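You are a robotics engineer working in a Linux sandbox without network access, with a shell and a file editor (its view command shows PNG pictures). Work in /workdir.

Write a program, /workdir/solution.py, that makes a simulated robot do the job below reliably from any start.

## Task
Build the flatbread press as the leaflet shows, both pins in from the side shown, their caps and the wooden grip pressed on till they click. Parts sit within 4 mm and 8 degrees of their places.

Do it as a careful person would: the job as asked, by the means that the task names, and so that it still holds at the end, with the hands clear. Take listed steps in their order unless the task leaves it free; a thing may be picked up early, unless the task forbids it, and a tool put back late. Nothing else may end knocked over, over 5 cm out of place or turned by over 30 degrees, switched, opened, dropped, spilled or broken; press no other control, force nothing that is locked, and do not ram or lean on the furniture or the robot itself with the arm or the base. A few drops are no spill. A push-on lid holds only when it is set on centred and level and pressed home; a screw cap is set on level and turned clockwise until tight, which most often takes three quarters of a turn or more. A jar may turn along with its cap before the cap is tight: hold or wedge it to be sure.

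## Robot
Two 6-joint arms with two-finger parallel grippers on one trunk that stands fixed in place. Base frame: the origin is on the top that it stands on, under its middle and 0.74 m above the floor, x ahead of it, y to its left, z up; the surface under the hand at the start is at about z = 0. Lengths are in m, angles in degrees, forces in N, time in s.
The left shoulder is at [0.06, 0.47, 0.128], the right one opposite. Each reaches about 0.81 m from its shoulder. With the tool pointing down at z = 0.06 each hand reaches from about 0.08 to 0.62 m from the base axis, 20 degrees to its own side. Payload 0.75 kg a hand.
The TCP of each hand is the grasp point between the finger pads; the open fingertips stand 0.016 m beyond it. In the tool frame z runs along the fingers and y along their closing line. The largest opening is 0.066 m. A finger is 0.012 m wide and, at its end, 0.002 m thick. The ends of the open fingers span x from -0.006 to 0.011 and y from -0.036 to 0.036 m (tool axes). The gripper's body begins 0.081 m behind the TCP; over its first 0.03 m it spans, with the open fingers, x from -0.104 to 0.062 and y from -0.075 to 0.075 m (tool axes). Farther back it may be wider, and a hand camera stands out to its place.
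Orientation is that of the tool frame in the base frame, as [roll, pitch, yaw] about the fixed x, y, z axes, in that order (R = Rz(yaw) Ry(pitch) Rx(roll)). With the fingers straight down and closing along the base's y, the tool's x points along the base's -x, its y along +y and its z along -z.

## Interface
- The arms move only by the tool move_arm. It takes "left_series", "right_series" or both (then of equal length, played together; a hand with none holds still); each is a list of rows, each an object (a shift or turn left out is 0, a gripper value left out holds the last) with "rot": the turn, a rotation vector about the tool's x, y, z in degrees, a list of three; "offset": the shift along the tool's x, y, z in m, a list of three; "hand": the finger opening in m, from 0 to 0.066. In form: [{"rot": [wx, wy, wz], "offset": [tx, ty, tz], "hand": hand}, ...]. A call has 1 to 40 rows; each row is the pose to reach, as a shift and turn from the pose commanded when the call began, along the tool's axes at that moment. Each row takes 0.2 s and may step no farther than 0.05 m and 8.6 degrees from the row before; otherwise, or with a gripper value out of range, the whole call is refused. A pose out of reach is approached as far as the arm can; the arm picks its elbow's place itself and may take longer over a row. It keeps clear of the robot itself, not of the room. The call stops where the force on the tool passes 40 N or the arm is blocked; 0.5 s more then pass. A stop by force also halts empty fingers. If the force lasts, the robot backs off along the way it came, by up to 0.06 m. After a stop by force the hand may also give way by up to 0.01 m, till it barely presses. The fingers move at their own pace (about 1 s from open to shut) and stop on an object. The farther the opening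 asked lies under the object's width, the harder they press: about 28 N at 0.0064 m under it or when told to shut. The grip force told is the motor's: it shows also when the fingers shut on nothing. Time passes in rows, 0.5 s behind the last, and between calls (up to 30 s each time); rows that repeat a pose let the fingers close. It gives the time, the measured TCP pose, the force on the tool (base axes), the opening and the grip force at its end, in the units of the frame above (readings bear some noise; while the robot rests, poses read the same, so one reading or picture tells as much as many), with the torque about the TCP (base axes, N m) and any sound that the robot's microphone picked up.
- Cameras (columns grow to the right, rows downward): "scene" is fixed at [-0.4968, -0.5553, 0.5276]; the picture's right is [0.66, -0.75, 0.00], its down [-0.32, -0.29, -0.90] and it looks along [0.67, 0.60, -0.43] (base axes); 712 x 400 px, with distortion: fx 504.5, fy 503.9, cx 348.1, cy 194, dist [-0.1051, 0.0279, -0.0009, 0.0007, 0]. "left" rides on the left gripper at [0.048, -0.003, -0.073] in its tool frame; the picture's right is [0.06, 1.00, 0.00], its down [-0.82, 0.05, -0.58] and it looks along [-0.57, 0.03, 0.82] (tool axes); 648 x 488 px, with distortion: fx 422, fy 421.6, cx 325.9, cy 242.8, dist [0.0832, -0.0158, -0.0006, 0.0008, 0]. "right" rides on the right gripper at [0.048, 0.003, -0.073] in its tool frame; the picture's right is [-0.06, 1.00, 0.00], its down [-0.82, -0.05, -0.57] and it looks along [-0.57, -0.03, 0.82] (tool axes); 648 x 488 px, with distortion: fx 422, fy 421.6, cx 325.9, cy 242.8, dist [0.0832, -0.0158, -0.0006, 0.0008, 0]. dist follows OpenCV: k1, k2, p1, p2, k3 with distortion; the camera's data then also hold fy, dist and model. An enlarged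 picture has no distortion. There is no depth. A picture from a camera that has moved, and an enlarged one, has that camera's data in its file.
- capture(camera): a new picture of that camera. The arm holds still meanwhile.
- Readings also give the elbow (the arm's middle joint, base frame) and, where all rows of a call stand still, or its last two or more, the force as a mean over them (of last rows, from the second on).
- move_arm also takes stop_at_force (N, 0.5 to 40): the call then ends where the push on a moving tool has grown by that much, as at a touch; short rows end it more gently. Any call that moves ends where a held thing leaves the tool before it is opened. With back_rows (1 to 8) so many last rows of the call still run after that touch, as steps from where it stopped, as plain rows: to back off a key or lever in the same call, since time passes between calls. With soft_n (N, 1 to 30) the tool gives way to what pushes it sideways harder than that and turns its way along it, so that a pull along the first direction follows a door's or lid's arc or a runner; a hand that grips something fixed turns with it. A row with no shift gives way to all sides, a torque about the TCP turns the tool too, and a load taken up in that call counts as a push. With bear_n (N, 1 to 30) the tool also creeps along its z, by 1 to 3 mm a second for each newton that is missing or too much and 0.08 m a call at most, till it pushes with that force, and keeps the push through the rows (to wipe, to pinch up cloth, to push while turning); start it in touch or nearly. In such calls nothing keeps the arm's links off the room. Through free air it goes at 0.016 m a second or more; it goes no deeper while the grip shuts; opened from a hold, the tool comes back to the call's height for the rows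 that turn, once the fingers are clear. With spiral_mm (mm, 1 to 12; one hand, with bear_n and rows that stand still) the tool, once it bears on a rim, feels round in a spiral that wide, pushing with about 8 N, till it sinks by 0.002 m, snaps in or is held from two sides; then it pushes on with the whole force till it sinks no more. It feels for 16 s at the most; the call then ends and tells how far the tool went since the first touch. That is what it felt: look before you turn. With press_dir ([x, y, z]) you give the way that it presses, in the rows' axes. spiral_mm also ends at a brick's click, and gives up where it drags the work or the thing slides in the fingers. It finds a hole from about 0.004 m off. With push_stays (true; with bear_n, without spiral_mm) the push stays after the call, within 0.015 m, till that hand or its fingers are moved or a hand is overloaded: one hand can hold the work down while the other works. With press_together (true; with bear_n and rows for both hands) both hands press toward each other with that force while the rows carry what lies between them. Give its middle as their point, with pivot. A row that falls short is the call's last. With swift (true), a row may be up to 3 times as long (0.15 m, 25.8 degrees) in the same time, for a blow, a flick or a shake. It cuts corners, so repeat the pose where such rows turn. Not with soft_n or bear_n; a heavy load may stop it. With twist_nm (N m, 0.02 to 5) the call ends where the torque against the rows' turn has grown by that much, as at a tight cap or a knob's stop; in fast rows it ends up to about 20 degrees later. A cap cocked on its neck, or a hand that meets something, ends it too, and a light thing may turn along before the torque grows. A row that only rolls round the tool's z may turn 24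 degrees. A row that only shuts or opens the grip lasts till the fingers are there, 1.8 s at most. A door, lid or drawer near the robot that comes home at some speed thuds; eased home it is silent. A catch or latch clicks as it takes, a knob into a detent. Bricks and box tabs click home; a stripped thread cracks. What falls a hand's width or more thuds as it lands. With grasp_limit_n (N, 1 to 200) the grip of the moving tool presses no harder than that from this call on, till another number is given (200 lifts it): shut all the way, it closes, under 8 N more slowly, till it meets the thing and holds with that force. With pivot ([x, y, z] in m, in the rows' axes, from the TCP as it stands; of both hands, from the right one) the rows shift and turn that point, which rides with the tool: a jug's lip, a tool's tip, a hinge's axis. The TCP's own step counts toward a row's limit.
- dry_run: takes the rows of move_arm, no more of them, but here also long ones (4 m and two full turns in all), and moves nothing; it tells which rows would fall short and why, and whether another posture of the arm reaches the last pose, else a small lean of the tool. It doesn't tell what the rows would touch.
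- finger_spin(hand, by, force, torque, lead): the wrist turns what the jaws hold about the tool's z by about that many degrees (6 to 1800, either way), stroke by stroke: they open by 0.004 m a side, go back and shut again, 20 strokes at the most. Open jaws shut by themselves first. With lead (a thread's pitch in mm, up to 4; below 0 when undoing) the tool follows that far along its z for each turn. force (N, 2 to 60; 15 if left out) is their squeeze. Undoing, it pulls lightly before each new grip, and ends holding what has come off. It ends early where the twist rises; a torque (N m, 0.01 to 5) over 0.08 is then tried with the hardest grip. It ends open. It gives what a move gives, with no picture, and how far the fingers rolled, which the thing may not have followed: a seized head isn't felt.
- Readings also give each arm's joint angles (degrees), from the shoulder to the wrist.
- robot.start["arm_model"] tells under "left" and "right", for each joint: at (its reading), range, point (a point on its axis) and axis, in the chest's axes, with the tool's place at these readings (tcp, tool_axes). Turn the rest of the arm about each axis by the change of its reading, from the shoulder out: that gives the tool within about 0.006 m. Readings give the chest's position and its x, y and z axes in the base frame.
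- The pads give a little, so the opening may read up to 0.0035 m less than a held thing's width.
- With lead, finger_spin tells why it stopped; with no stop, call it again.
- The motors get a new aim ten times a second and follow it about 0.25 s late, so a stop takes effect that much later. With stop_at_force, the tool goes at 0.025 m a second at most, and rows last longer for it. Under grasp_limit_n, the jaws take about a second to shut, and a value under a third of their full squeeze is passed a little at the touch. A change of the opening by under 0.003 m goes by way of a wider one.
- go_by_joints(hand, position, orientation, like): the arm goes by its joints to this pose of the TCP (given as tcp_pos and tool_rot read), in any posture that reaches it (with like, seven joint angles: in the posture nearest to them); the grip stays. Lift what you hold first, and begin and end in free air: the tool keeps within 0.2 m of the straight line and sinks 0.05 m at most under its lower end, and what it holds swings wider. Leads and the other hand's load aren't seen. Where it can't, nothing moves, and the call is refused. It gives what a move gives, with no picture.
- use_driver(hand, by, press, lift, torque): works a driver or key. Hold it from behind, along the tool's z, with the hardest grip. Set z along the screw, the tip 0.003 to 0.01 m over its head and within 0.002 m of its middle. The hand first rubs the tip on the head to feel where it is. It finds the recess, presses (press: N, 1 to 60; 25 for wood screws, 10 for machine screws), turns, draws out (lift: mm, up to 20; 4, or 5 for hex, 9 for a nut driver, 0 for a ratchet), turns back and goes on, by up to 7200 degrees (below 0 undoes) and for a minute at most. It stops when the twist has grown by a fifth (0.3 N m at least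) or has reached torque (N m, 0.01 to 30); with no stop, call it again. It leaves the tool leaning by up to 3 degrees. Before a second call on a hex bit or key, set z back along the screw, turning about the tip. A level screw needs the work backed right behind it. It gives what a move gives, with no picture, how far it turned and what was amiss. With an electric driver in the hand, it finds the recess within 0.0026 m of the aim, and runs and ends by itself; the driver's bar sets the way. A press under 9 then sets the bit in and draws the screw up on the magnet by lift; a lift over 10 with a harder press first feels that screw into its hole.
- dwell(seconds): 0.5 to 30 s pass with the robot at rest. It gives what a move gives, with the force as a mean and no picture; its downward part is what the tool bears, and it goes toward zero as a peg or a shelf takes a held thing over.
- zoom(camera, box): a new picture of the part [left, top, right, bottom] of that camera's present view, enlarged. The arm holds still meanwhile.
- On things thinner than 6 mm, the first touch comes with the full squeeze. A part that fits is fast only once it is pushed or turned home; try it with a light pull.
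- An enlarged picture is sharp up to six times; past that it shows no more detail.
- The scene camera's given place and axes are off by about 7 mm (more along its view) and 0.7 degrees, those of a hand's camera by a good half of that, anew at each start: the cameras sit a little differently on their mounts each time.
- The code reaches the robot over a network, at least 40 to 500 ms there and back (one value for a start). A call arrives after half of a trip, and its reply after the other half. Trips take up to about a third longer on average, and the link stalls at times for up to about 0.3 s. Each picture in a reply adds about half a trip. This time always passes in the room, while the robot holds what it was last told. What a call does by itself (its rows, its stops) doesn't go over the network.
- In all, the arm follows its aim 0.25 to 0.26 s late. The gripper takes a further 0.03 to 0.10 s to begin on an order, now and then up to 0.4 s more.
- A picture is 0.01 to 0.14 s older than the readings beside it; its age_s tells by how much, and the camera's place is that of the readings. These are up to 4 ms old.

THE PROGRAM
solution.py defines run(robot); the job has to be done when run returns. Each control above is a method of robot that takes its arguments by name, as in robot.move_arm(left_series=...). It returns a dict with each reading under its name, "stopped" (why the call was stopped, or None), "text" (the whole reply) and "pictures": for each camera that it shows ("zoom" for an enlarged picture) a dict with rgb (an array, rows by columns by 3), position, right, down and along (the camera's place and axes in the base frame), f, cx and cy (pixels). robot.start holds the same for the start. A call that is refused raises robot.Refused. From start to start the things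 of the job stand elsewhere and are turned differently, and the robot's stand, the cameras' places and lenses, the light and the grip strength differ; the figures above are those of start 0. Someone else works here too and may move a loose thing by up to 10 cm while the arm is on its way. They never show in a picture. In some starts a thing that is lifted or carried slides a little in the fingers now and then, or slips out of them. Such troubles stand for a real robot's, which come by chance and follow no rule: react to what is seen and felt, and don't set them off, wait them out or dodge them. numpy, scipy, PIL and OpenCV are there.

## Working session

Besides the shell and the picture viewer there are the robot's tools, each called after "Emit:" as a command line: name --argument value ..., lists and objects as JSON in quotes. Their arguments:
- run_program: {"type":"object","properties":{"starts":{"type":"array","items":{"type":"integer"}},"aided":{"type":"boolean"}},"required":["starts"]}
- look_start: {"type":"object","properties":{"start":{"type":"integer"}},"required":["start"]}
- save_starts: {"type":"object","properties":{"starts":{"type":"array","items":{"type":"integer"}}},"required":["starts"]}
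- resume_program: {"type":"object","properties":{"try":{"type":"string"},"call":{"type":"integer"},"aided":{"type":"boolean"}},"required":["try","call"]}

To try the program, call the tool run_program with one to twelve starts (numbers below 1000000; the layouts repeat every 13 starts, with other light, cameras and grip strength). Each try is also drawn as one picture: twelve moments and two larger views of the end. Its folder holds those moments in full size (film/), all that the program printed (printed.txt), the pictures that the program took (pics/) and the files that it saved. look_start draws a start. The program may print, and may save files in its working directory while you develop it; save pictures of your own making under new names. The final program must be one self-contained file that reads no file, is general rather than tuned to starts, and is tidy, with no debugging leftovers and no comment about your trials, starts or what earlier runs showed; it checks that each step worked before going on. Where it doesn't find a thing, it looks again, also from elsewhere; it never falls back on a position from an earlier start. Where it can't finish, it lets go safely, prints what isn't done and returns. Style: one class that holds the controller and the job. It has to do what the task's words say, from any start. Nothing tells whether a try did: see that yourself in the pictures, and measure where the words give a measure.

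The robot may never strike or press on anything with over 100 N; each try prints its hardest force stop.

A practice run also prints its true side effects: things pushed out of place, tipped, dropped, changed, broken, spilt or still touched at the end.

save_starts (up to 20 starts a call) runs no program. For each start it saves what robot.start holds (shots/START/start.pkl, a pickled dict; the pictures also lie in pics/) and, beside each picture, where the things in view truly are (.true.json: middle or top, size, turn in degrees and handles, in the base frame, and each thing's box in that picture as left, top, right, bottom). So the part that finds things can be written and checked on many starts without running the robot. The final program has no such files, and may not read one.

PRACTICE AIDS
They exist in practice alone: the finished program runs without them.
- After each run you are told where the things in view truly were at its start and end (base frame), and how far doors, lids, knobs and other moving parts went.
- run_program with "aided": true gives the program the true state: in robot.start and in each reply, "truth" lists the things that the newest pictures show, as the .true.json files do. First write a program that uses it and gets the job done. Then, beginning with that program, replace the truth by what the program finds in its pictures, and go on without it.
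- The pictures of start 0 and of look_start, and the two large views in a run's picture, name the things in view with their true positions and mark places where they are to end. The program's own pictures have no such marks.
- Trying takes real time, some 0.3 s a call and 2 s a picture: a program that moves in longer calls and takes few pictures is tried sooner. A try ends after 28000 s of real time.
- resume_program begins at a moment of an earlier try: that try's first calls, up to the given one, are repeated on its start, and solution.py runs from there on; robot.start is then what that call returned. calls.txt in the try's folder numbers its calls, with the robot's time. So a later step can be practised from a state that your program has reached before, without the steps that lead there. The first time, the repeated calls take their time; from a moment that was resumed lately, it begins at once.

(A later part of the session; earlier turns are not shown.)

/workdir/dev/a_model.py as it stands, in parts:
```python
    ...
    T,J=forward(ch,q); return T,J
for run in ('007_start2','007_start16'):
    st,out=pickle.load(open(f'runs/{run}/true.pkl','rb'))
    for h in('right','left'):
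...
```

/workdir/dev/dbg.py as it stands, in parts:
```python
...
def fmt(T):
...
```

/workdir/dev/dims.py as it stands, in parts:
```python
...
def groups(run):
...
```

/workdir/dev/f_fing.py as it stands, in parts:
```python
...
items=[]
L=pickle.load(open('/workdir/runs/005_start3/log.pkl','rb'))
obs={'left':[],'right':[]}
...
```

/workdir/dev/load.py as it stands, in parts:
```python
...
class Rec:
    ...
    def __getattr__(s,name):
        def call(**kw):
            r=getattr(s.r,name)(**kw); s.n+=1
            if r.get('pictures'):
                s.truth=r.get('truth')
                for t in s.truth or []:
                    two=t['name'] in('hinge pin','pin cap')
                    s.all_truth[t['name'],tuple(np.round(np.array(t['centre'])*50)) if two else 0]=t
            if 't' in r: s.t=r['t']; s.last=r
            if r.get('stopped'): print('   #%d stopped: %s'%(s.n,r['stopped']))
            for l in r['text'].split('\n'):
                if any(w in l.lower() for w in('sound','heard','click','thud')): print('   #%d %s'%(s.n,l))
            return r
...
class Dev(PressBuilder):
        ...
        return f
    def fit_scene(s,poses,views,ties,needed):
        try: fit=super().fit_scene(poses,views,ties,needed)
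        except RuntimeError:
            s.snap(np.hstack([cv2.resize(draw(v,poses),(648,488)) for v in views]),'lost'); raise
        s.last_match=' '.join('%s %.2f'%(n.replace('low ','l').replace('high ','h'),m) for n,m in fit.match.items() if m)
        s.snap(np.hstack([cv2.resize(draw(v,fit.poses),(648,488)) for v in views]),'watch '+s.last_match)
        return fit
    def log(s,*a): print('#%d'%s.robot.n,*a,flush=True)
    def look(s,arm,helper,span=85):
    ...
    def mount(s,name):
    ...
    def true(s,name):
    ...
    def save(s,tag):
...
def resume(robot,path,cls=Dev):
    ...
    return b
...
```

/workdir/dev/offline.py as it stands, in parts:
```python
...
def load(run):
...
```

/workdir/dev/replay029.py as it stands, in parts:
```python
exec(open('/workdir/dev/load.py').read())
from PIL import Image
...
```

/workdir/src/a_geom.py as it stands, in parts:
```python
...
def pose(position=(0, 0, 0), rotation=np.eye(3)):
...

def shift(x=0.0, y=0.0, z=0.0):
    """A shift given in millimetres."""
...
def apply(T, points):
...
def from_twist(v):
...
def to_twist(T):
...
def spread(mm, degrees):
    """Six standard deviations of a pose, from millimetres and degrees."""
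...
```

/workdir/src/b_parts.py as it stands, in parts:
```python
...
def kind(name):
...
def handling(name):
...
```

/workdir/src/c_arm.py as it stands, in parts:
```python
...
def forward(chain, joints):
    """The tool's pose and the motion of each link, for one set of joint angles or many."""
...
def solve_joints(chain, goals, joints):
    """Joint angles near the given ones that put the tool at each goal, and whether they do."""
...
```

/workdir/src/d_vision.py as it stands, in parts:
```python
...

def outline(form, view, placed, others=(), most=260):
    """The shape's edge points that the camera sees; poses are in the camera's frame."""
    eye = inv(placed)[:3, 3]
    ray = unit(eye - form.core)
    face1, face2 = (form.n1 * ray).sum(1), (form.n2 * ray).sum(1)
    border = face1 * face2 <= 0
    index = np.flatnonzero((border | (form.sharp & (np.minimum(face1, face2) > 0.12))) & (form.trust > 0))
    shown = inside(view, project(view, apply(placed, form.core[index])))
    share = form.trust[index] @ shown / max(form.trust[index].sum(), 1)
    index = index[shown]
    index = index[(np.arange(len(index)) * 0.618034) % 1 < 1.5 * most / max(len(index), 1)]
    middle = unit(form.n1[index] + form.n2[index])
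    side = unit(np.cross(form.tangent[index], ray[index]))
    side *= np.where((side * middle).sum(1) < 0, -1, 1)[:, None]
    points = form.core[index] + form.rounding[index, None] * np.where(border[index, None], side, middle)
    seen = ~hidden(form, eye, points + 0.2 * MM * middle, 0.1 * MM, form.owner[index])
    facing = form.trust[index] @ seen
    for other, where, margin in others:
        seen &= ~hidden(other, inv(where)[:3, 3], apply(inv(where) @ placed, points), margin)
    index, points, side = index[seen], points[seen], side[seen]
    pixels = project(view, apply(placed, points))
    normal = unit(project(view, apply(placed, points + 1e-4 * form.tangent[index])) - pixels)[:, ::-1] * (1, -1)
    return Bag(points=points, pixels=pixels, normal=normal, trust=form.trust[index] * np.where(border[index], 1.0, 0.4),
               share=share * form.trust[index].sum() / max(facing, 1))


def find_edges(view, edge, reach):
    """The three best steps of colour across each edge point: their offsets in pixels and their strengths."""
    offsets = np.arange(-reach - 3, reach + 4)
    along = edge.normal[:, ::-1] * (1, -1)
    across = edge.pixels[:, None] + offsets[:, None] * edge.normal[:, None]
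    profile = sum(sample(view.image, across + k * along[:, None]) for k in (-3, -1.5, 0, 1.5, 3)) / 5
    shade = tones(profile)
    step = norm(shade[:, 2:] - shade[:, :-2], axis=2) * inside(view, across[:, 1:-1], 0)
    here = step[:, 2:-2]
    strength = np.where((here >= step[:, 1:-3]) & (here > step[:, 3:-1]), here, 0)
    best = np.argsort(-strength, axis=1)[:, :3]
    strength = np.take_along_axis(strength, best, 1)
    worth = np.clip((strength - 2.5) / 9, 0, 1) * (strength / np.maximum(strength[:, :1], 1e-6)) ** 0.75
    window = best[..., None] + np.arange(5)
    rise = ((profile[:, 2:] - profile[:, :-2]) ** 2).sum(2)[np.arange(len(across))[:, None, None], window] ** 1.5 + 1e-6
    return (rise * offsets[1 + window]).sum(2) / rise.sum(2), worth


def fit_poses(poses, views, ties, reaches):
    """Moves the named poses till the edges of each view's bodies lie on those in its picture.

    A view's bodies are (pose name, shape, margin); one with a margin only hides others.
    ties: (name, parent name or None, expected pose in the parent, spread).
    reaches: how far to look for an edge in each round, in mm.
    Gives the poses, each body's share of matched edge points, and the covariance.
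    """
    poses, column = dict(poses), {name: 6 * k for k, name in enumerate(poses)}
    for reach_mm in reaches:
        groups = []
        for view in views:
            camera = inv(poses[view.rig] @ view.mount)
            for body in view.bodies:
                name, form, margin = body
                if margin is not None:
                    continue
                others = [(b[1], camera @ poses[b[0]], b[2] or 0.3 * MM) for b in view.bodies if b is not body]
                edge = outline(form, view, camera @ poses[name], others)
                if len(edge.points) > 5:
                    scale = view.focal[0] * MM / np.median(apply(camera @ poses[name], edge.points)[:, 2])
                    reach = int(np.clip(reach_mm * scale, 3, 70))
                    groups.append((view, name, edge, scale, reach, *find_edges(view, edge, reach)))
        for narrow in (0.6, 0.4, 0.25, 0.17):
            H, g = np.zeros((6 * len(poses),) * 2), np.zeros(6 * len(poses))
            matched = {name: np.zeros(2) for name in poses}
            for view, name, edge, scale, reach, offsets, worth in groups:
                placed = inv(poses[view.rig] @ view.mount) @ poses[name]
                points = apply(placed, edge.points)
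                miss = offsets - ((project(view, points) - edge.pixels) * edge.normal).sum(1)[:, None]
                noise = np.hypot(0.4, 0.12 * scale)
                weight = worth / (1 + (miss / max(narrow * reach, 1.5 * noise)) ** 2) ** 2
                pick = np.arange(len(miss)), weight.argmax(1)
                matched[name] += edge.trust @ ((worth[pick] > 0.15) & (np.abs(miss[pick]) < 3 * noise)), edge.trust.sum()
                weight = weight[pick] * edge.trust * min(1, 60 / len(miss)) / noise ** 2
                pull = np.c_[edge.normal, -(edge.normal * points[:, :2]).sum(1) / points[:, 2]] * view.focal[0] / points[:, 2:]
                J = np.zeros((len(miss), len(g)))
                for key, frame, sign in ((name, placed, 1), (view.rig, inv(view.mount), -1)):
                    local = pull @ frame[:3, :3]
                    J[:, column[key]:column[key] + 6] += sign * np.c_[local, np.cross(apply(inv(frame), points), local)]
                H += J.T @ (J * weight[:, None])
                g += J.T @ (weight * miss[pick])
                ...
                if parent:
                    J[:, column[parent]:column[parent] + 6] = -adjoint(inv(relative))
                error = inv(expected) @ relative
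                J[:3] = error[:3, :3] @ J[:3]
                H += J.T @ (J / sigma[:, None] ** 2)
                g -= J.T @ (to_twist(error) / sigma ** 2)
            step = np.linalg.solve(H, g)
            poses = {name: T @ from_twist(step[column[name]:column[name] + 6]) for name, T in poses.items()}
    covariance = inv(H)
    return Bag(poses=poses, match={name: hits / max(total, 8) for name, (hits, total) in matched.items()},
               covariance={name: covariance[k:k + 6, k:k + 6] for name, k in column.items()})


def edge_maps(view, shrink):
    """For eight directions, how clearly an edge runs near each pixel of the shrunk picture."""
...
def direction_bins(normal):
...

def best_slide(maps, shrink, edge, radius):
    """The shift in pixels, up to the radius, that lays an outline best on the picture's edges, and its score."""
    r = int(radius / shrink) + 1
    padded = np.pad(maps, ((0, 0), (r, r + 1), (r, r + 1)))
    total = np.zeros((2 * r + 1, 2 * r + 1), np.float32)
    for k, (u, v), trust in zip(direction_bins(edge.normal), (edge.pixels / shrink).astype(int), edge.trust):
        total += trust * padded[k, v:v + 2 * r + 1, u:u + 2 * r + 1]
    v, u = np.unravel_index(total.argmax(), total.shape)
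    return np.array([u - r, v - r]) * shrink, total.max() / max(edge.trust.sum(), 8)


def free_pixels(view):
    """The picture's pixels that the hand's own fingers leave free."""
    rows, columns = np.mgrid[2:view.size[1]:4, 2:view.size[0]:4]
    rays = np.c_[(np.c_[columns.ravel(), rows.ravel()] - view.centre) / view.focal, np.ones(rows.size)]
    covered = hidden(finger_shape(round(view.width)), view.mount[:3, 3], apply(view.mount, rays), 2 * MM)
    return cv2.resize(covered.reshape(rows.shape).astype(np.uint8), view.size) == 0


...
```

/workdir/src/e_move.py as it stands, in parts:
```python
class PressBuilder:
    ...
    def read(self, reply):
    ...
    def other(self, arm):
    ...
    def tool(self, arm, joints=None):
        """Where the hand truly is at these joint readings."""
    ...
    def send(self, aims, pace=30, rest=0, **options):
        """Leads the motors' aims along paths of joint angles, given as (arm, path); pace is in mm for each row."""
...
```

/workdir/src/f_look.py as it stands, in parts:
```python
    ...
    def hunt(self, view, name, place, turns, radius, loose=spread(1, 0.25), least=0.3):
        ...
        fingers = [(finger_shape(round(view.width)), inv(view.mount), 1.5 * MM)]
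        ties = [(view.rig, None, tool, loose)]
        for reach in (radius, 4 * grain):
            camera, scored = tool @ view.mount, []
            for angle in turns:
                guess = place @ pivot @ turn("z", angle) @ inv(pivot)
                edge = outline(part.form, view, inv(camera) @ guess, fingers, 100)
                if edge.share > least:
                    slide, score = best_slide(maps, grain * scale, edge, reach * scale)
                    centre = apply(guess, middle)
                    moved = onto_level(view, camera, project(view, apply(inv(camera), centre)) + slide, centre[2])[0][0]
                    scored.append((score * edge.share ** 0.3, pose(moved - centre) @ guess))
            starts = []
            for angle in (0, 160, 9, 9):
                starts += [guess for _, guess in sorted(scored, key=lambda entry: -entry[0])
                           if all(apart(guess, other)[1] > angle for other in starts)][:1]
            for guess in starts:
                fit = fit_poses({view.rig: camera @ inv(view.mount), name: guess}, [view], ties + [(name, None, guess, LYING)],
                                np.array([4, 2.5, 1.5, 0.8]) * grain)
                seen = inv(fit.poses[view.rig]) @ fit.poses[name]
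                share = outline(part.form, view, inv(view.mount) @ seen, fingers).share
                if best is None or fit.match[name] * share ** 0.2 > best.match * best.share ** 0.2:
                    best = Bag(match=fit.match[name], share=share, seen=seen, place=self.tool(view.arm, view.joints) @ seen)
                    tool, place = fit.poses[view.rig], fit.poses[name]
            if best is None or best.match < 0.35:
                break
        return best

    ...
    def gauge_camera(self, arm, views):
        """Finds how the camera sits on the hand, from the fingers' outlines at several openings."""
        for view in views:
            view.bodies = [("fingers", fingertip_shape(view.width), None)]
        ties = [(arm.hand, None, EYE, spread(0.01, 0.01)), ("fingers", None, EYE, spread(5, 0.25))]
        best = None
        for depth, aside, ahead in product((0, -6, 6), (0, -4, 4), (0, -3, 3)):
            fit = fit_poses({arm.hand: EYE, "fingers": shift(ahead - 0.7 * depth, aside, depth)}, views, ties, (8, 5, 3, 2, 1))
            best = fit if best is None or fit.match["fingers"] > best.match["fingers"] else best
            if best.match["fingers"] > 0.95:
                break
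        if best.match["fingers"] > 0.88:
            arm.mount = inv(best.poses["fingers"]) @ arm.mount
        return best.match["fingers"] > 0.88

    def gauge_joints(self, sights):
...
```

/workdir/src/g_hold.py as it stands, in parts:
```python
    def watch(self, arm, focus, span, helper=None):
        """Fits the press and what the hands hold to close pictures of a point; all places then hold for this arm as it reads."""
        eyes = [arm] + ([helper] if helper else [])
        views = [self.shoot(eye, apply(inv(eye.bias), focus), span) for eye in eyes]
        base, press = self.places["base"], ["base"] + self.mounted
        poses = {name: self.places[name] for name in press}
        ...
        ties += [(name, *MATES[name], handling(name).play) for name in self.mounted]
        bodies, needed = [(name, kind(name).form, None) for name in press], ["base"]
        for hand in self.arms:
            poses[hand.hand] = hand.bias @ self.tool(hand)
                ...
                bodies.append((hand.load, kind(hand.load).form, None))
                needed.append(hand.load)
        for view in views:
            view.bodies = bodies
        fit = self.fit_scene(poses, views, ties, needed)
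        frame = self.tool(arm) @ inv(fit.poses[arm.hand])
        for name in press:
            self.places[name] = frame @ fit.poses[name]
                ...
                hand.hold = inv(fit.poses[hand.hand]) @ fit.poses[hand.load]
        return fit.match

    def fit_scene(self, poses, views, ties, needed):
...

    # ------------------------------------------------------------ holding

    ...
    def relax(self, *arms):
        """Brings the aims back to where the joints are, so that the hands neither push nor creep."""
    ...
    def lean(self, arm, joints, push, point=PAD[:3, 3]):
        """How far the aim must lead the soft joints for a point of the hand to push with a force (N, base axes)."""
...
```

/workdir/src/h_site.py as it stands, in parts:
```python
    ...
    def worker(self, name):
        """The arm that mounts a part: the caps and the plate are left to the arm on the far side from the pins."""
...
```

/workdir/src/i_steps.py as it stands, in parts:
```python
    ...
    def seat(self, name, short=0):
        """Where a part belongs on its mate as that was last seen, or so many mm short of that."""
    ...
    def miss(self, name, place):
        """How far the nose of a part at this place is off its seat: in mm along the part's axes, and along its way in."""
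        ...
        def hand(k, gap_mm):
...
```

```bash
cd /workdir; python3 - <<'E'
import re
p='src/d_vision.py'; s=open(p).read()
s=s.replace("""    Gives the poses, each body's share of matched edge points, and the covariance.
""","""    Gives the poses, and for each rig and body its counts of matched and of all edge points.
""")
s=s.replace("""            matched = {name: np.zeros(2) for name in poses}
""","""            counts = {pair: np.zeros(2) for pair in product(poses, poses)}
""")
s=s.replace("matched[name] += edge.trust","counts[view.rig, name] += edge.trust")
s=s.replace("""    covariance = inv(H)
    return Bag(poses=poses, match={name: hits / max(total, 8) for name, (hits, total) in matched.items()},
               covariance={name: covariance[k:k + 6, k:k + 6] for name, k in column.items()})
""","""    return Bag(poses=poses, counts=counts)


def match(fit, view, *names):
    \"\"\"The share of the bodies' edge points that lie on edges of a view's picture.\"\"\"
    hits, total = sum(fit.counts[view.rig, name] for name in names)
    return hits / max(total, 8)
""")
s=s.replace('''def outline(form''','''def outline(form''')
s=s.replace("""                name, form, margin = body
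                if margin is not None:
                    continue
                others = [(b[1], camera @ poses[b[0]], b[2] or 0.3 * MM) for b in view.bodies if b is not body]
                edge = outline(form, view, camera @ poses[name], others)
                if len(edge.points) > 5:
                    scale = view.focal[0] * MM / np.median(apply(camera @ poses[name], edge.points)[:, 2])
                    reach = int(np.clip(reach_mm * scale, 3, 70))
                    groups.append((view, name, edge, scale, reach, *find_edges(view, edge, reach)))
""","""XXX""")
s=s.replace("""        for view in views:
            camera = inv(poses[view.rig] @ view.mount)
            for body in view.bodies:
XXX""","""        for view in views:
            for name, edge, scale in outlines(view, poses):
                reach = int(np.clip(reach_mm * scale, 3, 70))
                groups.append((view, name, edge, scale, reach, *find_edges(view, edge, reach)))
""")
s=s.replace('''def find_edges(''','''def outlines(view, poses):
    """The name, outline and pixels per mm of each body in a view; a body with a margin only hides others."""
    camera = inv(poses[view.rig] @ view.mount)
    for body in view.bodies:
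        name, form, margin = body
        if margin is None:
            others = [(b[1], camera @ poses[b[0]], b[2] or 0.3 * MM) for b in view.bodies if b is not body]
            edge = outline(form, view, camera @ poses[name], others)
            if len(edge.points) > 5:
                yield name, edge, view.focal[0] * MM / np.median(apply(camera @ poses[name], edge.points)[:, 2])


def find_edges(''')
s=s.replace("""    A view's bodies are (pose name, shape, margin); one with a margin only hides others.
""","""    A view's bodies are (pose name, shape, margin).
""")
s=s.replace('''def best_slide(maps, shrink, edge, radius):
    """The shift in pixels, up to the radius, that lays an outline best on the picture's edges, and its score."""''','''def best_slide(maps, shrink, edges, radius):
    """The shift in pixels, up to the radius, that lays outlines best on the picture's edges, and its score."""''')
s=s.replace("""    for k, (u, v), trust in zip(direction_bins(edge.normal), (edge.pixels / shrink).astype(int), edge.trust):
        total += trust * padded[k, v:v + 2 * r + 1, u:u + 2 * r + 1]
""","""    for edge in edges:
        for k, (u, v), trust in zip(direction_bins(edge.normal), (edge.pixels / shrink).astype(int), edge.trust):
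            total += trust * padded[k, v:v + 2 * r + 1, u:u + 2 * r + 1]
""")
s=s.replace("total.max() / max(edge.trust.sum(), 8)","total.max() / max(sum(edge.trust.sum() for edge in edges), 8)")
s=s.replace('''def free_pixels(''','''def best_shift(view, poses, names, radius):
    """The shift across the line of sight, up to a radius in mm, that lays some bodies best on a picture's edges."""
    seen = [(edge, scale) for name, edge, scale in outlines(view, poses) if name in names]
    if not seen:
        return np.zeros(3)
    scale = max(seen, key=lambda entry: entry[0].trust.sum())[1]
    shrink = max(1, 0.6 * scale)
    slide = best_slide(edge_maps(view, shrink), shrink, [edge for edge, _ in seen], radius * scale)[0]
    return (poses[view.rig] @ view.mount)[:3, :2] @ slide / scale * MM


def free_pixels(''')
open(p,'w').write(s)

p='src/f_look.py'; s=open(p).read()
s=s.replace("best_slide(maps, grain * scale, edge, reach","best_slide(maps, grain * scale, [edge], reach")
s=s.replace("fit.match[name]","match(fit, view, name)")
s=s.replace("""        best = None
        for depth, aside, ahead in product((0, -6, 6), (0, -4, 4), (0, -3, 3)):
            fit = fit_poses({arm.hand: EYE, "fingers": shift(ahead - 0.7 * depth, aside, depth)}, views, ties, (8, 5, 3, 2, 1))
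            best = fit if best is None or fit.match["fingers"] > best.match["fingers"] else best
            if best.match["fingers"] > 0.95:
                break
        if best.match["fingers"] > 0.88:
            arm.mount = inv(best.poses["fingers"]) @ arm.mount
        return best.match["fingers"] > 0.88
""","""        best, fingers = 0.88, None
        for depth, aside, ahead in product((0, -6, 6), (0, -4, 4), (0, -3, 3)):
            fit = fit_poses({arm.hand: EYE, "fingers": shift(ahead - 0.7 * depth, aside, depth)}, views, ties, (8, 5, 3, 2, 1))
            if match(fit, views[0], "fingers") > best:
                best, fingers = match(fit, views[0], "fingers"), fit.poses["fingers"]
            if best > 0.95:
                break
        if fingers is not None:
            arm.mount = inv(fingers) @ arm.mount
        return fingers is not None
""")
open(p,'w').write(s)

p='src/g_hold.py'; s=open(p).read()
a=s.index("    def fit_scene"); b=s.index("    # ------------------------------------------------------------ holding")
s=s[:a]+'''    def fit_scene(self, poses, views, ties, groups):
        """Fits all poses; where a group of bodies matches a view badly, it slides and shakes that group and tries again."""
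        def matches(fit):
            return np.array([match(fit, view, *names) if sum(fit.counts[view.rig, name][1] for name in names) > 12 or view is views[0] else 0.85
                             for view, names in product(views, groups)])

        best = fit_poses(poses, views, ties, (4, 2.5, 1.3, 0.7))
        for attempt in range(12):
            if matches(best).min() > 0.85 - 0.025 * attempt:
                return best
            view, names = list(product(views, groups))[matches(best).argmin()]
            start = dict(best.poses if attempt % 2 else poses)
            pivot = start[names[0]] @ (EYE if names[0] == "base" else shift(*handling(names[0]).pads))
            shake = spread((3, 3, 2), (0, 0, 2.5)) if names[0] == "base" else spread((3, 0, 3), (0, 7, 0))
            moved = pivot @ from_twist(self.random.normal(0, shake) * (attempt > 1)) @ inv(pivot)
            moved = pose(best_shift(view, {**start, **{name: moved @ start[name] for name in names}}, names, 14)) @ moved
            if names[0] == "base":
                carried = [view.rig] + [name for name, parent, _, _ in ties if parent == view.rig]
                start.update({name: inv(moved) @ start[name] for name in carried})
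            else:
                start[names[0]] = moved @ start[names[0]]
            best = max(best, fit_poses(start, views, ties, (4, 2.5, 2, 1.3, 0.7)), key=lambda fit: matches(fit).sum())
        raise RuntimeError(f"the {names[0]} isn't seen where it should be")

'''+s[b:]
s=s.replace("""bodies, needed = [(name, kind(name).form, None) for name in press], ["base"]""","""bodies, groups = [(name, kind(name).form, None) for name in press], [press]""")
s=s.replace("needed.append(hand.load)","groups.append([hand.load])").replace("self.fit_scene(poses, views, ties, needed)","self.fit_scene(poses, views, ties, groups)")
s=s.replace("        return fit.match\n","")
open(p,'w').write(s)

p='dev/load.py'; s=open(p).read()
s=s.replace("""        s.last_match=' '.join('%s %.2f'%(n.replace('low ','l').replace('high ','h'),m) for n,m in fit.match.items() if m)""",
"""        s.last_match=' | '.join(' '.join('%.2f(%d)'%(match(fit,v,*g),sum(fit.counts[v.rig,n][1] for n in g)) for g in needed) for v in views)""")
open(p,'w').write(s)
E
grep -n "covariance\|\.match\[" src/*.py; (python3 dev/replay029.py hpin plate grip > /tmp/a.txt &  python3 dev/replay029.py lpin lcap lever hcap > /tmp/b.txt; wait); cat /tmp/a.txt /tmp/b.txt | sed -z 's/\n      cpu/ cpu/g' | cut -c1-150
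```

```text
== hpin
#454    look [-68.   -2.3  -3.1] [14.4  0.7 -1.2] 0.94(135) 0.90(178) | 0.89(252) 0.89(197) cpu 1.3
#457    look [-71.   -1.1  -1.8] [14.5  0.6  0.1] 0.95(116) 0.89(175) | 0.89(251) 0.90(212) cpu 0.5
#463    look [-60.3  -0.1  -2.6] [14.4 -0.2  0.6] 0.95(125) 0.93(101) | 0.85(235) 0.95(174) cpu 0.9
#466    look [-55.3  -0.4  -2.4] [14.3  0.5  0.5] 1.00(127) 0.89(123) | 0.89(239) 0.95(178) cpu 0.5
#470    look [-50.1   0.5  -2.1] [14.3  0.4  1.9] 0.93(125) 0.90(109) | 0.85(241) 0.88(167) cpu 1.0
#474    look [-41.7   0.7  -1.4] [14.2 -0.4  1.8] 0.94(118) 0.95(106) | 0.86(240) 0.91(133) cpu 0.5
#478    look [-33.9   0.3   1. ] [14.4 -2.3  1.4] 1.00(115) 1.00(98) | 0.84(228) 0.94(106) cpu 0.8
#482    look [-28.3   0.3   0.6] [15.  -2.2  1.7] 1.00(108) 0.96(99) | 0.84(227) 0.96(83) cpu 0.9
#486    look [-22.5   0.6   0.8] [14.9 -2.4  2.1] 0.99(103) 0.97(93) | 0.88(238) 0.93(65) cpu 0.4
#489    look [-20.6   0.6   0.9] [15.  -2.8  1.9] 0.96(99) 0.96(96) | 0.86(243) 0.93(58) cpu 0.5
#492    look [-19.2   0.7   1.2] [15.  -3.2  2.1] 1.00(95) 0.95(93) | 0.86(226) 0.93(54) cpu 0.6
#495    look [-17.8   0.5   1.2] [14.8 -3.2  1.5] 0.99(94) 0.93(92) | 0.88(225) 0.91(51) cpu 1.2
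#498    look [-16.5   0.5   1. ] [14.5 -3.   1.2] 0.98(96) 0.95(91) | 0.87(226) 0.90(49) cpu 0.6
#501    look [-15.2   0.3   1.1] [14.4 -3.   0.9] 0.97(90) 0.98(100) | 0.86(227) 0.90(47) cpu 0.4
#504    look [-13.7   0.2   1. ] [14.5 -2.5  0.9] 0.98(94) 0.95(105) | 0.86(228) 0.89(57) cpu 0.6
#507    look [-9.9  0.6  1.8] [14.6 -3.1  1.3] 0.96(99) 0.97(98) | 0.85(220) 0.90(73) cpu 0.5
#510    look [-7.9  0.6  2. ] [14.4 -3.1  1.1] 0.91(97) 0.96(94) | 0.85(224) 0.94(72) cpu 0.5
#513    look [-5.3  0.7  2. ] [14.3 -2.6  1.3] 0.89(108) 0.97(94) | 0.85(277) 0.91(74) cpu 1.2
#516    look [-3.1  0.6  2. ] [14.5 -2.6  1.1] 0.99(119) 0.89(94) | 0.83(277) 0.95(74) cpu 0.9
== plate
#104    look [ 2.9 -1.  40.6] [0.8 0.7 0.3] 1.00(11) 0.93(164) | 0.86(85) 0.85(184) cpu 0.3
#108    look [-0.2  1.2 37.2] [0.  0.1 0.4] 1.00(18) 0.94(163) | 0.87(86) 0.88(185) cpu 0.3
#114    look [-0.8 -0.7 26.4] [-0.9  0.   0.5] 1.00(30) 0.99(173) | 0.82(106) 0.92(205) cpu 0.9
#117    look [-1.  -0.2 26.4] [-1.6 -0.1  0.4] 0.94(35) 0.97(174) | 0.80(106) 0.91(205) cpu 0.9
#120    look [-0.8 -0.2 21.7] [-2.2 -0.4  0.2] 1.00(39) 0.97(174) | 0.82(107) 0.92(192) cpu 1.1
#124    look [-1.2  0.5 14.6] [-1.5 -0.4  0.3] 1.00(51) 0.86(173) | 0.85(115) 0.91(187) cpu 0.3
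#127    look [-0.7 -0.3 11.9] [-2.  -0.7  0.3] 1.00(47) 0.97(150) | 0.85(115) 0.92(181) cpu 0.5
#131    look [-0.7 -0.1  5.3] [-2.6 -0.9  0.3] 1.00(57) 0.98(172) | 0.89(120) 0.94(169) cpu 0.3
#134    look [-0.3 -0.1  3.1] [-2.4 -0.4  0.3] 1.00(61) 0.93(174) | 0.89(123) 0.95(167) cpu 0.3
#136    look [-0.2 -0.1  2.6] [-2.3 -0.1  0.3] 0.99(61) 0.94(174) | 0.90(123) 0.97(167) cpu 0.3
== grip
#605    look [-41.7   1.3  -1.8] [0.8 0.2 0.4] 0.83(406) 0.97(183) | 0.93(385) 0.89(155) cpu 2.9
#611    look [-29.4   1.4  -0.5] [0.7 0.1 0.5] 0.91(296) 0.96(172) | 0.87(268) 0.93(148) cpu 0.8
#614    look [-29.6   0.6  -0. ] [0.6 0.3 0.6] 0.89(309) 0.97(174) | 0.87(260) 0.94(148) cpu 0.7
#617    look [-25.    0.4   0.7] [1.2 0.1 0.6] 0.91(282) 0.96(172) | 0.86(257) 0.93(147) cpu 0.8
#621    look [-19.4   0.3  -0.3] [1.  0.2 0.6] 0.87(231) 0.97(174) | 0.88(205) 0.92(147) cpu 0.8
#624    look [-16.8   0.4   0.2] [1.3 0.1 0.8] 0.87(211) 0.97(177) | 0.88(179) 0.93(148) cpu 1.7
== lpin
#166    look [-68.2   0.4  -6.1] [0.  7.4 0.4] 0.87(130) 0.99(185) | 0.83(260) 0.88(204) cpu 0.8
#170    look [-69.4   0.2   0.4] [ 0.4  0.5 -0.1] 0.90(122) 0.97(168) | 0.83(262) 0.91(206) cpu 0.7
#176    look [-58.7   0.5   0.2] [-0.4 -0.9 -0.4] 0.89(142) 1.00(102) | 0.87(275) 0.90(171) cpu 0.3
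#179    look [-51.4   0.4   0.2] [-0.5 -0.7 -0.2] 0.91(136) 1.00(105) | 0.86(276) 0.92(162) cpu 0.3
#183    look [-43.7   0.    0.7] [-0.7 -0.5 -0.3] 0.95(138) 0.99(105) | 0.89(295) 0.90(154) cpu 0.5
#187    look [-36.9   0.    0.7] [-1.  -0.5 -0.2] 0.97(135) 1.00(91) | 0.85(296) 0.91(142) cpu 0.7
#191    look [-29.2   0.2   0.6] [-1.1 -0.7  0. ] 0.98(127) 1.00(83) | 0.85(296) 0.87(129) cpu 0.8
#195    look [-21.9   0.3   0.4] [-1.3 -1.   0.1] 0.99(118) 0.97(81) | 0.87(300) 0.83(117) cpu 0.8
#199    look [-14.8   0.    0.9] [-1.2 -0.8 -0. ] 1.00(104) 0.94(70) | 0.83(297) 0.82(80) cpu 1.2
#203    look [-8.4 -0.6  0.2] [-1.2 -0.6 -0.7] 0.99(94) 0.94(84) | 0.87(296) 0.88(95) cpu 0.4
#207    look [-2.2 -0.7  0.5] [-1.3 -0.9 -1. ] 1.00(88) 0.94(84) | 0.84(268) 0.87(72) cpu 0.8
== lcap
#242    look [-24.7   0.9   4.3] [-0.2 -0.4 -0.1] 0.94(158) 0.98(132) | 0.86(410) 0.90(123) cpu 1.0
#246    look [-22.2   0.3  -0.3] [ 0.1 -1.  -0.3] 0.97(171) 0.97(132) | 0.87(408) 0.93(111) cpu 0.5
#252    look [-11.3  -1.3   0.6] [ 0.9 -2.   0.7] 0.97(150) 0.99(132) | 0.87(342) 0.98(90) cpu 0.5
#257    look [-12.1  -0.5  -0.1] [ 1.  -2.1  1.1] 0.97(152) 1.00(132) | 0.89(337) 0.98(91) cpu 0.5
#260    look [-7.1 -0.9 -0.4] [ 1.  -2.3  1.2] 0.97(152) 0.99(132) | 0.88(336) 0.98(77) cpu 0.5
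#263    look [-5.9  0.   0.3] [ 0.9 -1.8  0.9] 0.96(154) 0.99(132) | 0.88(334) 0.97(74) cpu 0.5
== lever
#324    look [ 3.5 -2.2 37. ] [-0.6 -0.4  0.1] 0.99(76) 1.00(90) | 0.87(236) 0.88(132) cpu 0.9
#327    look [-0.9  0.2 34.7] [-0.9 -0.5  0.3] 0.98(82) 1.00(90) | 0.88(223) 0.89(131) cpu 0.4
#333    look [-0.2 -2.  22.4] [-1.4 -0.4  0.1] 1.00(74) 0.97(90) | 0.85(199) 0.79(137) cpu 1.8
#337    look [ 0.3 -1.2 24.1] [-1.6 -0.1 -0. ] 0.95(83) 0.96(89) | 0.82(196) 0.82(137) cpu 1.2
#341    look [ 0.5 -1.1 23.4] [-1.9 -0.5  0.1] 1.00(76) 0.96(90) | 0.84(199) 0.85(136) cpu 0.8
#344    look [ 0.4 -1.7 21.6] [-2.1 -0.5 -0.1] 0.99(80) 0.96(90) | 0.81(196) 0.86(137) cpu 1.2
#347    look [ 0.4 -1.6 22.8] [-2.4 -0.4 -0. ] 1.00(81) 0.96(90) | 0.80(198) 0.88(136) cpu 1.3
#351    look [ 0.5 -1.1 22.7] [-2.3 -0.3 -0. ] 1.00(84) 0.96(90) | 0.83(198) 0.85(136) cpu 0.9
#354    look [ 0.4 -0.9 21.9] [-2.3 -0.6  0.1] 1.00(86) 0.96(90) | 0.80(195) 0.87(136) cpu 1.4
== hcap
#540    look [-27.8   2.4   0.2] [-0.3 -1.2 -2.2] 0.94(179) 0.95(139) | 0.95(392) 0.91(106) cpu 1.4
#544    look [-23.1  -0.7  -0.2] [ 0.1 -0.   0.5] 0.95(169) 0.97(140) | 0.96(390) 0.93(91) cpu 0.7
#550    look [-12.2  -1.   -0.6] [ 0.2 -0.   1.2] 0.99(144) 0.97(139) | 0.97(280) 0.94(83) cpu 0.6
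#553    look [-13.3   0.2  -0.5] [0.2 0.2 1.1] 0.98(141) 0.97(138) | 0.98(271) 0.92(88) cpu 0.6
#556    look [-8.1  0.  -0.2] [ 0.2 -0.1  1.2] 0.97(142) 0.97(139) | 0.98(267) 0.96(75) cpu 0.7
#559    look [-5.2  1.   0.9] [ 0.5 -0.4  1.8] 0.93(142) 0.98(138) | 0.99(270) 0.96(65) cpu 0.6
```

```bash
cd /workdir; sed -i 's/0.85 - 0.025 \* attempt/0.83 - 0.022 * attempt/' src/g_hold.py
cat > solution.py <<'E'
exec(open('/workdir/dev/load.py').read())
class X(Dev):
    def nudge(s,arm,short,point):
        a0=arm.aim.copy(); q0=arm.joints.copy(); r=super().nudge(arm,short,point)
        s.log('      nudge %.1f'%short,r[0].round(1),'daim',((arm.aim-a0)/DEG).round(2),'dq',((arm.joints-q0)/DEG).round(2),'lead',((arm.aim-arm.joints)/DEG).round(2)); return r
    def shoot(s,arm,*a):
        q=arm.joints.copy(); v=super().shoot(arm,*a)
        if arm.load: s.log('      shoot',s.miss(arm.load,s.tool(arm)@arm.hold)[0].round(1),((arm.joints-q)/DEG).round(2))
        return v
def run(robot):
    b=resume(robot,'029_start3/ck_low_cap.pkl',X)
    for name in PARTS[4:]:
        b.mount(name); b.save(name.replace(' ','_'))
    arm=b.worker('grip'); idle=b.other(arm)
    for k in range(18):
        way=b.seat('grip')[:3,0]; p=arm.hold[:3,3]; b.heard=''
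        if k==0: line=apply(b.tool(arm),p)
        drift=apply(b.tool(arm),p)-line
        righted=solve_joints(arm.chain,pose(way*(way@drift)-drift)@forward(arm.chain,arm.aim)[0],arm.aim)[0]
        ok=b.send([(arm,(righted+b.lean(arm,arm.joints,2*way,p))[None])],2,rest=1)
        b.log('push',k,'F %.1f'%(arm.force@way),'travel %.1f'%((apply(b.tool(arm),p)-line)@way/MM),b.heard)
        b.look(arm,idle); b.log(fmt(b.places['base']))
        if b.heard or not ok: break
    b.relax(arm); b.look(arm,idle); b.save('pressed')
E
```

```text
(no output)
```

Emit:
resume_program --try "029_start3" --call 286

```text
start 3: the program crashed; ended at 730 s after 193 calls; force stops 0; side effects: pr lever is still touched; picture: runs/030_start3/film.png
truly, at the start (base frame, m): press base middle [0.191, -0.023, 0.033], turned -96.0 degrees; press plate middle [0.26, 0.329, 0.013], turned -103.0 degrees; press lever middle [0.124, -0.165, 0.008], turned -100.0 degrees; hinge pin middle [0.058, -0.276, 0.016], turned 0.0 degrees; hinge pin middle [0.122, -0.276, 0.016], turned 0.0 degrees; wooden grip middle [0.341, -0.208, 0.012], turned -97.0 degrees; pin cap middle [0.03, 0.128, 0.01], turned -42.0 degrees; pin cap middle [0.147, 0.188, 0.01], turned -20.0 degrees
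truly, at the end (base frame, m): press base middle [0.194, -0.017, 0.033], turned -91.0 degrees; press plate middle [0.209, -0.018, 0.033], turned -91.0 degrees; press lever middle [0.21, -0.018, 0.086], turned -91.0 degrees; hinge pin middle [0.29, -0.033, 0.034], turned -9.0 degrees; hinge pin middle [0.122, -0.276, 0.016], turned 0.0 degrees; wooden grip middle [0.341, -0.208, 0.012], turned -97.0 degrees; pin cap middle [0.147, 0.188, 0.01], turned -20.0 degrees; leaflet middle [0.512, 0.0, 0.133], turned -93.0 degrees
.1   0.   -0.11 -0.  ] lead [-0.11  0.56 -0.18 -0.16 -0.2  -0.07]
#463       shoot [ 0.4 -0.9 23.2] [-0.06 -0.2   0.25 -0.05 -0.07 -0.05]
#464    look [ 0.2 -0.9 23.4] [ 0.5 -0.3  0.2] 0.99(49) 0.99(89) | 0.87(196) 0.72(135)
#465       nudge 22.7 [-0.3  0.2 21. ] daim [ 0.29 -0.44  0.84 -0.02 -0.39  0.32] dq [ 0.06  0.21  0.13  0.08 -0.5   0.05] lead [ 0.19  0.11  0.28 -0.21 -0.02  0.24]
#466       shoot [-0.  -1.8 20.7] [-0.06 -0.19  0.37 -0.07  0.03 -0.04]
#467    look [ 0.1 -1.5 20.3] [ 0.4  0.3 -0.1] 0.99(45) 0.96(89) | 0.84(192) 0.79(136)
#468       nudge 22.6 [-0.2 -0.2 21.5] daim [-0.04  0.48 -1.    0.01  0.52 -0.07] dq [ 0.07  0.21 -0.57  0.03  0.42  0.05] lead [ 0.15  0.57 -0.52 -0.15  0.06  0.17]
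#469       shoot [ 0.1 -1.3 21.9] [-0.06 -0.15  0.15 -0.04  0.09 -0.06]
#470    look [-0.  -1.5 22.2] [0.  0.  0.4] 1.00(41) 0.97(88) | 0.86(196) 0.73(136)
#471       nudge 22.4 [-0.5  0.  22.6] daim [-0.11  0.09 -0.21  0.01  0.11 -0.12] dq [ 0.08  0.18 -0.35  0.05  0.06  0.06] lead [ 0.01  0.63 -0.53 -0.16  0.02  0.05]
#472       shoot [-0.2 -1.1 22.6] [-0.05 -0.14  0.21 -0.05  0.03 -0.04]
#473    look [-0.2 -1.3 22.8] [ 0.4 -0.   0.1] 0.91(45) 1.00(89) | 0.84(195) 0.75(135)
#474       nudge 22.2 [ 0.1  1.6 22.9] daim [-0.03 -0.09  0.61 -0.01 -0.52 -0.  ] dq [ 0.04  0.16 -0.3   0.04 -0.41  0.03] lead [-0.01  0.52  0.17 -0.16 -0.12  0.05]
#475       nudge 22.1 [-0.5  0.6 22.9] daim [-0.36 -0.82  0.38  0.02  0.42 -0.39] dq [0.02 0.   0.03 0.03 0.27 0.01] lead [-0.39 -0.3   0.52 -0.17  0.03 -0.35]
#476       shoot [-0.1 -1.2 22.4] [-0.07 -0.14  0.31 -0.08  0.05 -0.02]
#477    look [-0.  -1.2 22.5] [ 0.4 -0.1  0.2] 0.93(49) 0.98(89) | 0.87(197) 0.74(135)
#477 BACK OUT lever
#478       nudge 26.5 [-0.2  0.4 26.3] daim [ 0.08  0.59 -1.56  0.02  0.96  0.02] dq [ 0.03  0.07 -0.86  0.07  0.81  0.04] lead [-0.28  0.36 -0.49 -0.15  0.14 -0.34]
#479       nudge 31.5 [-0.1  0.1 31. ] daim [-0.08 -0.43 -1.    0.03  1.42 -0.17] dq [-0.01  0.05 -0.98 -0.02  1.43 -0.03] lead [-0.35 -0.12 -0.51 -0.1   0.13 -0.49]
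Traceback (most recent call last):
  File "solution.py", line 13, in run
    b.mount(name); b.save(name.replace(' ','_'))
    ~~~~~~~^^^^^^
  File "<string>", line 50, in mount
  File "all", line 1605, in mount
RuntimeError: the lever doesn't go in
```

```bash
cd /workdir; cat > /tmp/t3.py <<'E'
exec(open('/workdir/dev/load.py').read())
for run in ('010_start3','010_start0','010_start1'):
  n,start,d=pickle.load(open(f'runs/{run}/ck_survey.pkl','rb'))
  for arm in d['arms']:
    M=np.array(arm.told_mounts); print(run,arm.hand,len(M)); print((to_twist(M@inv(M[0]))/spread(1,1)).round(2).T[:3]); print(fmt(M[0]),fmt(from_twist(to_twist(M).mean(0))))
E
python3 /tmp/t3.py; grep -n "shoot" runs/030_start3/printed.txt | head -8 | cut -c1-150
```

```text
010_start3 left 12
[[ 0.   -1.31 -1.24 -0.29 -0.48 -1.38 -1.04 -1.1  -0.62 -0.23 -0.81 -1.24]
 [ 0.    0.48  0.3   0.15 -0.07  0.39  0.53  1.21  0.11 -0.    0.21  0.55]
 [-0.   -0.7  -0.57 -0.3  -0.46 -0.56 -0.14  0.05 -0.35  0.04 -0.32 -0.4 ]]
[48.2 -3.4 -72.0 | -35.2 -0.1 86.6] [47.4 -3.2 -72.3 | -35.2 -0.0 86.6]
010_start3 right 12
[[ 0.    1.45  1.44  0.08  0.61  1.53  1.43  1.21  1.3   0.13  1.07  1.39]
 [ 0.    0.36  0.34  0.07 -0.25 -0.23  0.83  1.59 -0.08  0.02 -0.18  0.57]
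 [ 0.    0.35  0.4  -0.2  -0.12  0.42 -0.01 -0.02 -0.19 -0.11  0.03  0.52]]
[47.1 2.1 -72.9 | -35.1 -0.1 93.5] [48.0 2.3 -72.9 | -35.1 -0.0 93.4]
010_start0 left 12
[[ 0.   -0.27 -0.29 -0.13  0.06 -0.32  0.05  0.47 -0.3   0.1  -0.28 -0.33]
 [ 0.    0.55  0.95  0.24  0.14  0.94  1.23  1.17  0.02  1.13  1.01  0.69]
 [ 0.    0.11 -0.01  0.45  0.57  0.12  0.63  0.39 -0.15 -0.19 -0.09  0.22]]
[47.5 -3.5 -72.5 | -35.2 0.0 86.6] [47.2 -2.9 -72.5 | -35.1 0.1 86.6]
010_start0 right 12
[[ 0.    0.74  0.77 -0.01  0.19  0.6   1.13  1.68 -0.25  0.92  1.02  0.7 ]
 [ 0.   -1.24 -1.27 -0.39 -0.84 -1.14 -1.04 -0.64 -0.24 -1.27 -0.89 -1.21]
 [ 0.   -0.1   0.04 -0.18  0.07  0.22  0.05  0.44 -0.04 -0.02 -0.05  0.22]]
[46.9 3.0 -73.1 | -35.1 0.0 93.5] [47.5 2.3 -73.0 | -35.1 -0.1 93.5]
010_start1 left 12
[[ 0.   -0.88 -1.1  -0.43 -0.15 -0.94 -0.67 -0.84 -0.47 -0.71 -1.   -1.17]
 [ 0.    0.15  0.23 -0.25 -0.22 -0.12  0.12  0.69 -0.26  0.21 -0.08  0.08]
 [-0.    0.25  0.2   0.55  0.19  0.41  0.84  0.1   0.32  0.51  0.39  0.26]]
[48.2 -3.2 -72.6 | -35.2 -0.0 86.5] [47.4 -3.3 -72.3 | -35.1 0.1 86.5]
010_start1 right 12
[[ 0.    1.94  1.59  0.16  1.06  1.72  1.45  1.93  1.4   1.68  0.64  1.62]
 [ 0.   -0.33 -0.08 -0.01 -0.12  0.12  0.82  1.24 -0.02  0.8  -0.23 -0.09]
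 [-0.    0.46  0.21 -0.24 -0.19  0.13 -0.33  0.26 -0.25  0.53 -0.47  0.13]]
[46.9 2.2 -72.9 | -35.2 0.0 93.4] [48.1 2.4 -72.9 | -35.1 -0.1 93.4]
3:#311       shoot [-0.5 -2.1 33.4] [-0.05 -0.15  0.22 -0.01  0.06 -0.07]
5:#315       shoot [-0.3 -1.7 34.7] [-0.06 -0.17  0.23 -0.02  0.08 -0.05]
11:#321       shoot [ 1.  -1.3 23.8] [-0.06 -0.16  0.27 -0.06  0.04 -0.07]
14:#324       shoot [ 0.5 -0.9 23.8] [-0.06 -0.14  0.24 -0.02 -0.01 -0.02]
18:#328       shoot [ 0.1 -1.5 23.1] [-0.07 -0.19  0.38 -0.02 -0.05 -0.02]
21:#331       shoot [ 0.2 -1.2 22.9] [-0.06 -0.16  0.24 -0.06  0.05 -0.01]
25:#335       shoot [ 0.4 -1.5 23.2] [-0.08 -0.21  0.25 -0.03  0.07 -0.07]
29:#339       shoot [ 0.2 -1.5 22.3] [-0.03 -0.18  0.28 -0.04  0.03  0.01]
```

```bash
cd /workdir; cat > /tmp/t4.py <<'E'
exec(open('/workdir/dev/load.py').read())
L=pickle.load(open('runs/005_start3/log.pkl','rb'))
seen=set()
for n,r in L:
    if str(n) not in seen and len(seen)<6: seen.add(str(n)); print(n,list(r.keys()),list(r.get('pictures',{})),r['text'][:300].replace('\n',' / ') if n!='move' else '')
for run in ('007_start2','007_start16'):
    st,out=pickle.load(open(f'runs/{run}/true.pkl','rb')); print(out[0].keys())
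E
python3 /tmp/t4.py; cat runs/007_start2/solution.py | head -40
```

```text
import sys; sys.path.insert(0,'/workdir/dev')
from basic import B,tool
exec(open('/workdir/dev/par.py').read())
def run(robot):
    b=B(robot)
    try: go(robot,b)
    finally: b.save()
def go(robot,b):
    b.keep(robot.start,'start')
    base=[t for t in robot.start['truth'] if t['name']=='press base'][0]; c=np.array(base['centre'])
    def look(h,target,yaw,tilt,dist,roll=0):
        R=tool(yaw,tilt,roll); al=R@np.array([-0.57,0,0.82]); cam=np.array(target)-al*dist
        p=cam-R@np.array([0.048,0,-0.073])
        r=b.go(h,p,R); r=b.keep(robot.capture(camera=h),'cap')
        t=[t for t in r['truth'] if t['name']=='press base']
        if t: c[:]=t[0]['centre']
    def steps(h,seq,pic):
        ch=make_chain(robot.start,h)
        for k,s in enumerate(seq):
            q=np.array(b.last[h+'_joint angles'])[ch.used]*DEG
            J=forward(ch,q)[1]; dq=np.ones(6)*s*DEG; tw=J@dq
            r=b.keep(robot.move_arm(**{h+'_series':[dict(offset=list(map(float,tw[:3]*a)),rot=list(map(float,tw[3:]*a/DEG))) for a in ((1,) if abs(s)<1.5 else (.33,.67,1))]}),('step',h,s))
            if k%pic==pic-1: b.keep(robot.capture(camera=h),'cap')
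    for h,s in (('right',1),('left',-1)):
        b.go('left' if s>0 else 'right',[0.3,0.33*s,0.22],tool(0,0))
        look(h,c,90*s,10,0.26)
        steps(h,[0.25]*12+[-0.25]*16+[0.25]*12,2)
        b.keep(robot.dwell(seconds=5),('step',h,0))
        steps(h,[-2.5,0.5,0.5,0.5,0.5,0.5,0.5,-3,3,-1,-1,-1],3)
        for yaw,tilt,dist,roll in ((90,0,0.3,0),(60,20,0.24,0),(120,20,0.24,0),(90,30,0.26,0),(30,0,0.26,20),(150,0,0.26,-20),(90,-15,0.28,0),(100,10,0.22,25),(80,10,0.22,-25),(45,10,0.3,0),(135,10,0.3,0),(90,10,0.36,0)):
            look(h,c,yaw*s,tilt,dist,roll*s)
    b.save()Traceback (most recent call last):
  File "/tmp/t4.py", line 2, in <module>
    L=pickle.load(open('runs/005_start3/log.pkl','rb'))
                  ~~~~^^^^^^^^^^^^^^^^^^^^^^^^^^^^^^^^
FileNotFoundError: [Errno 2] No such file or directory: 'runs/005_start3/log.pkl'
```

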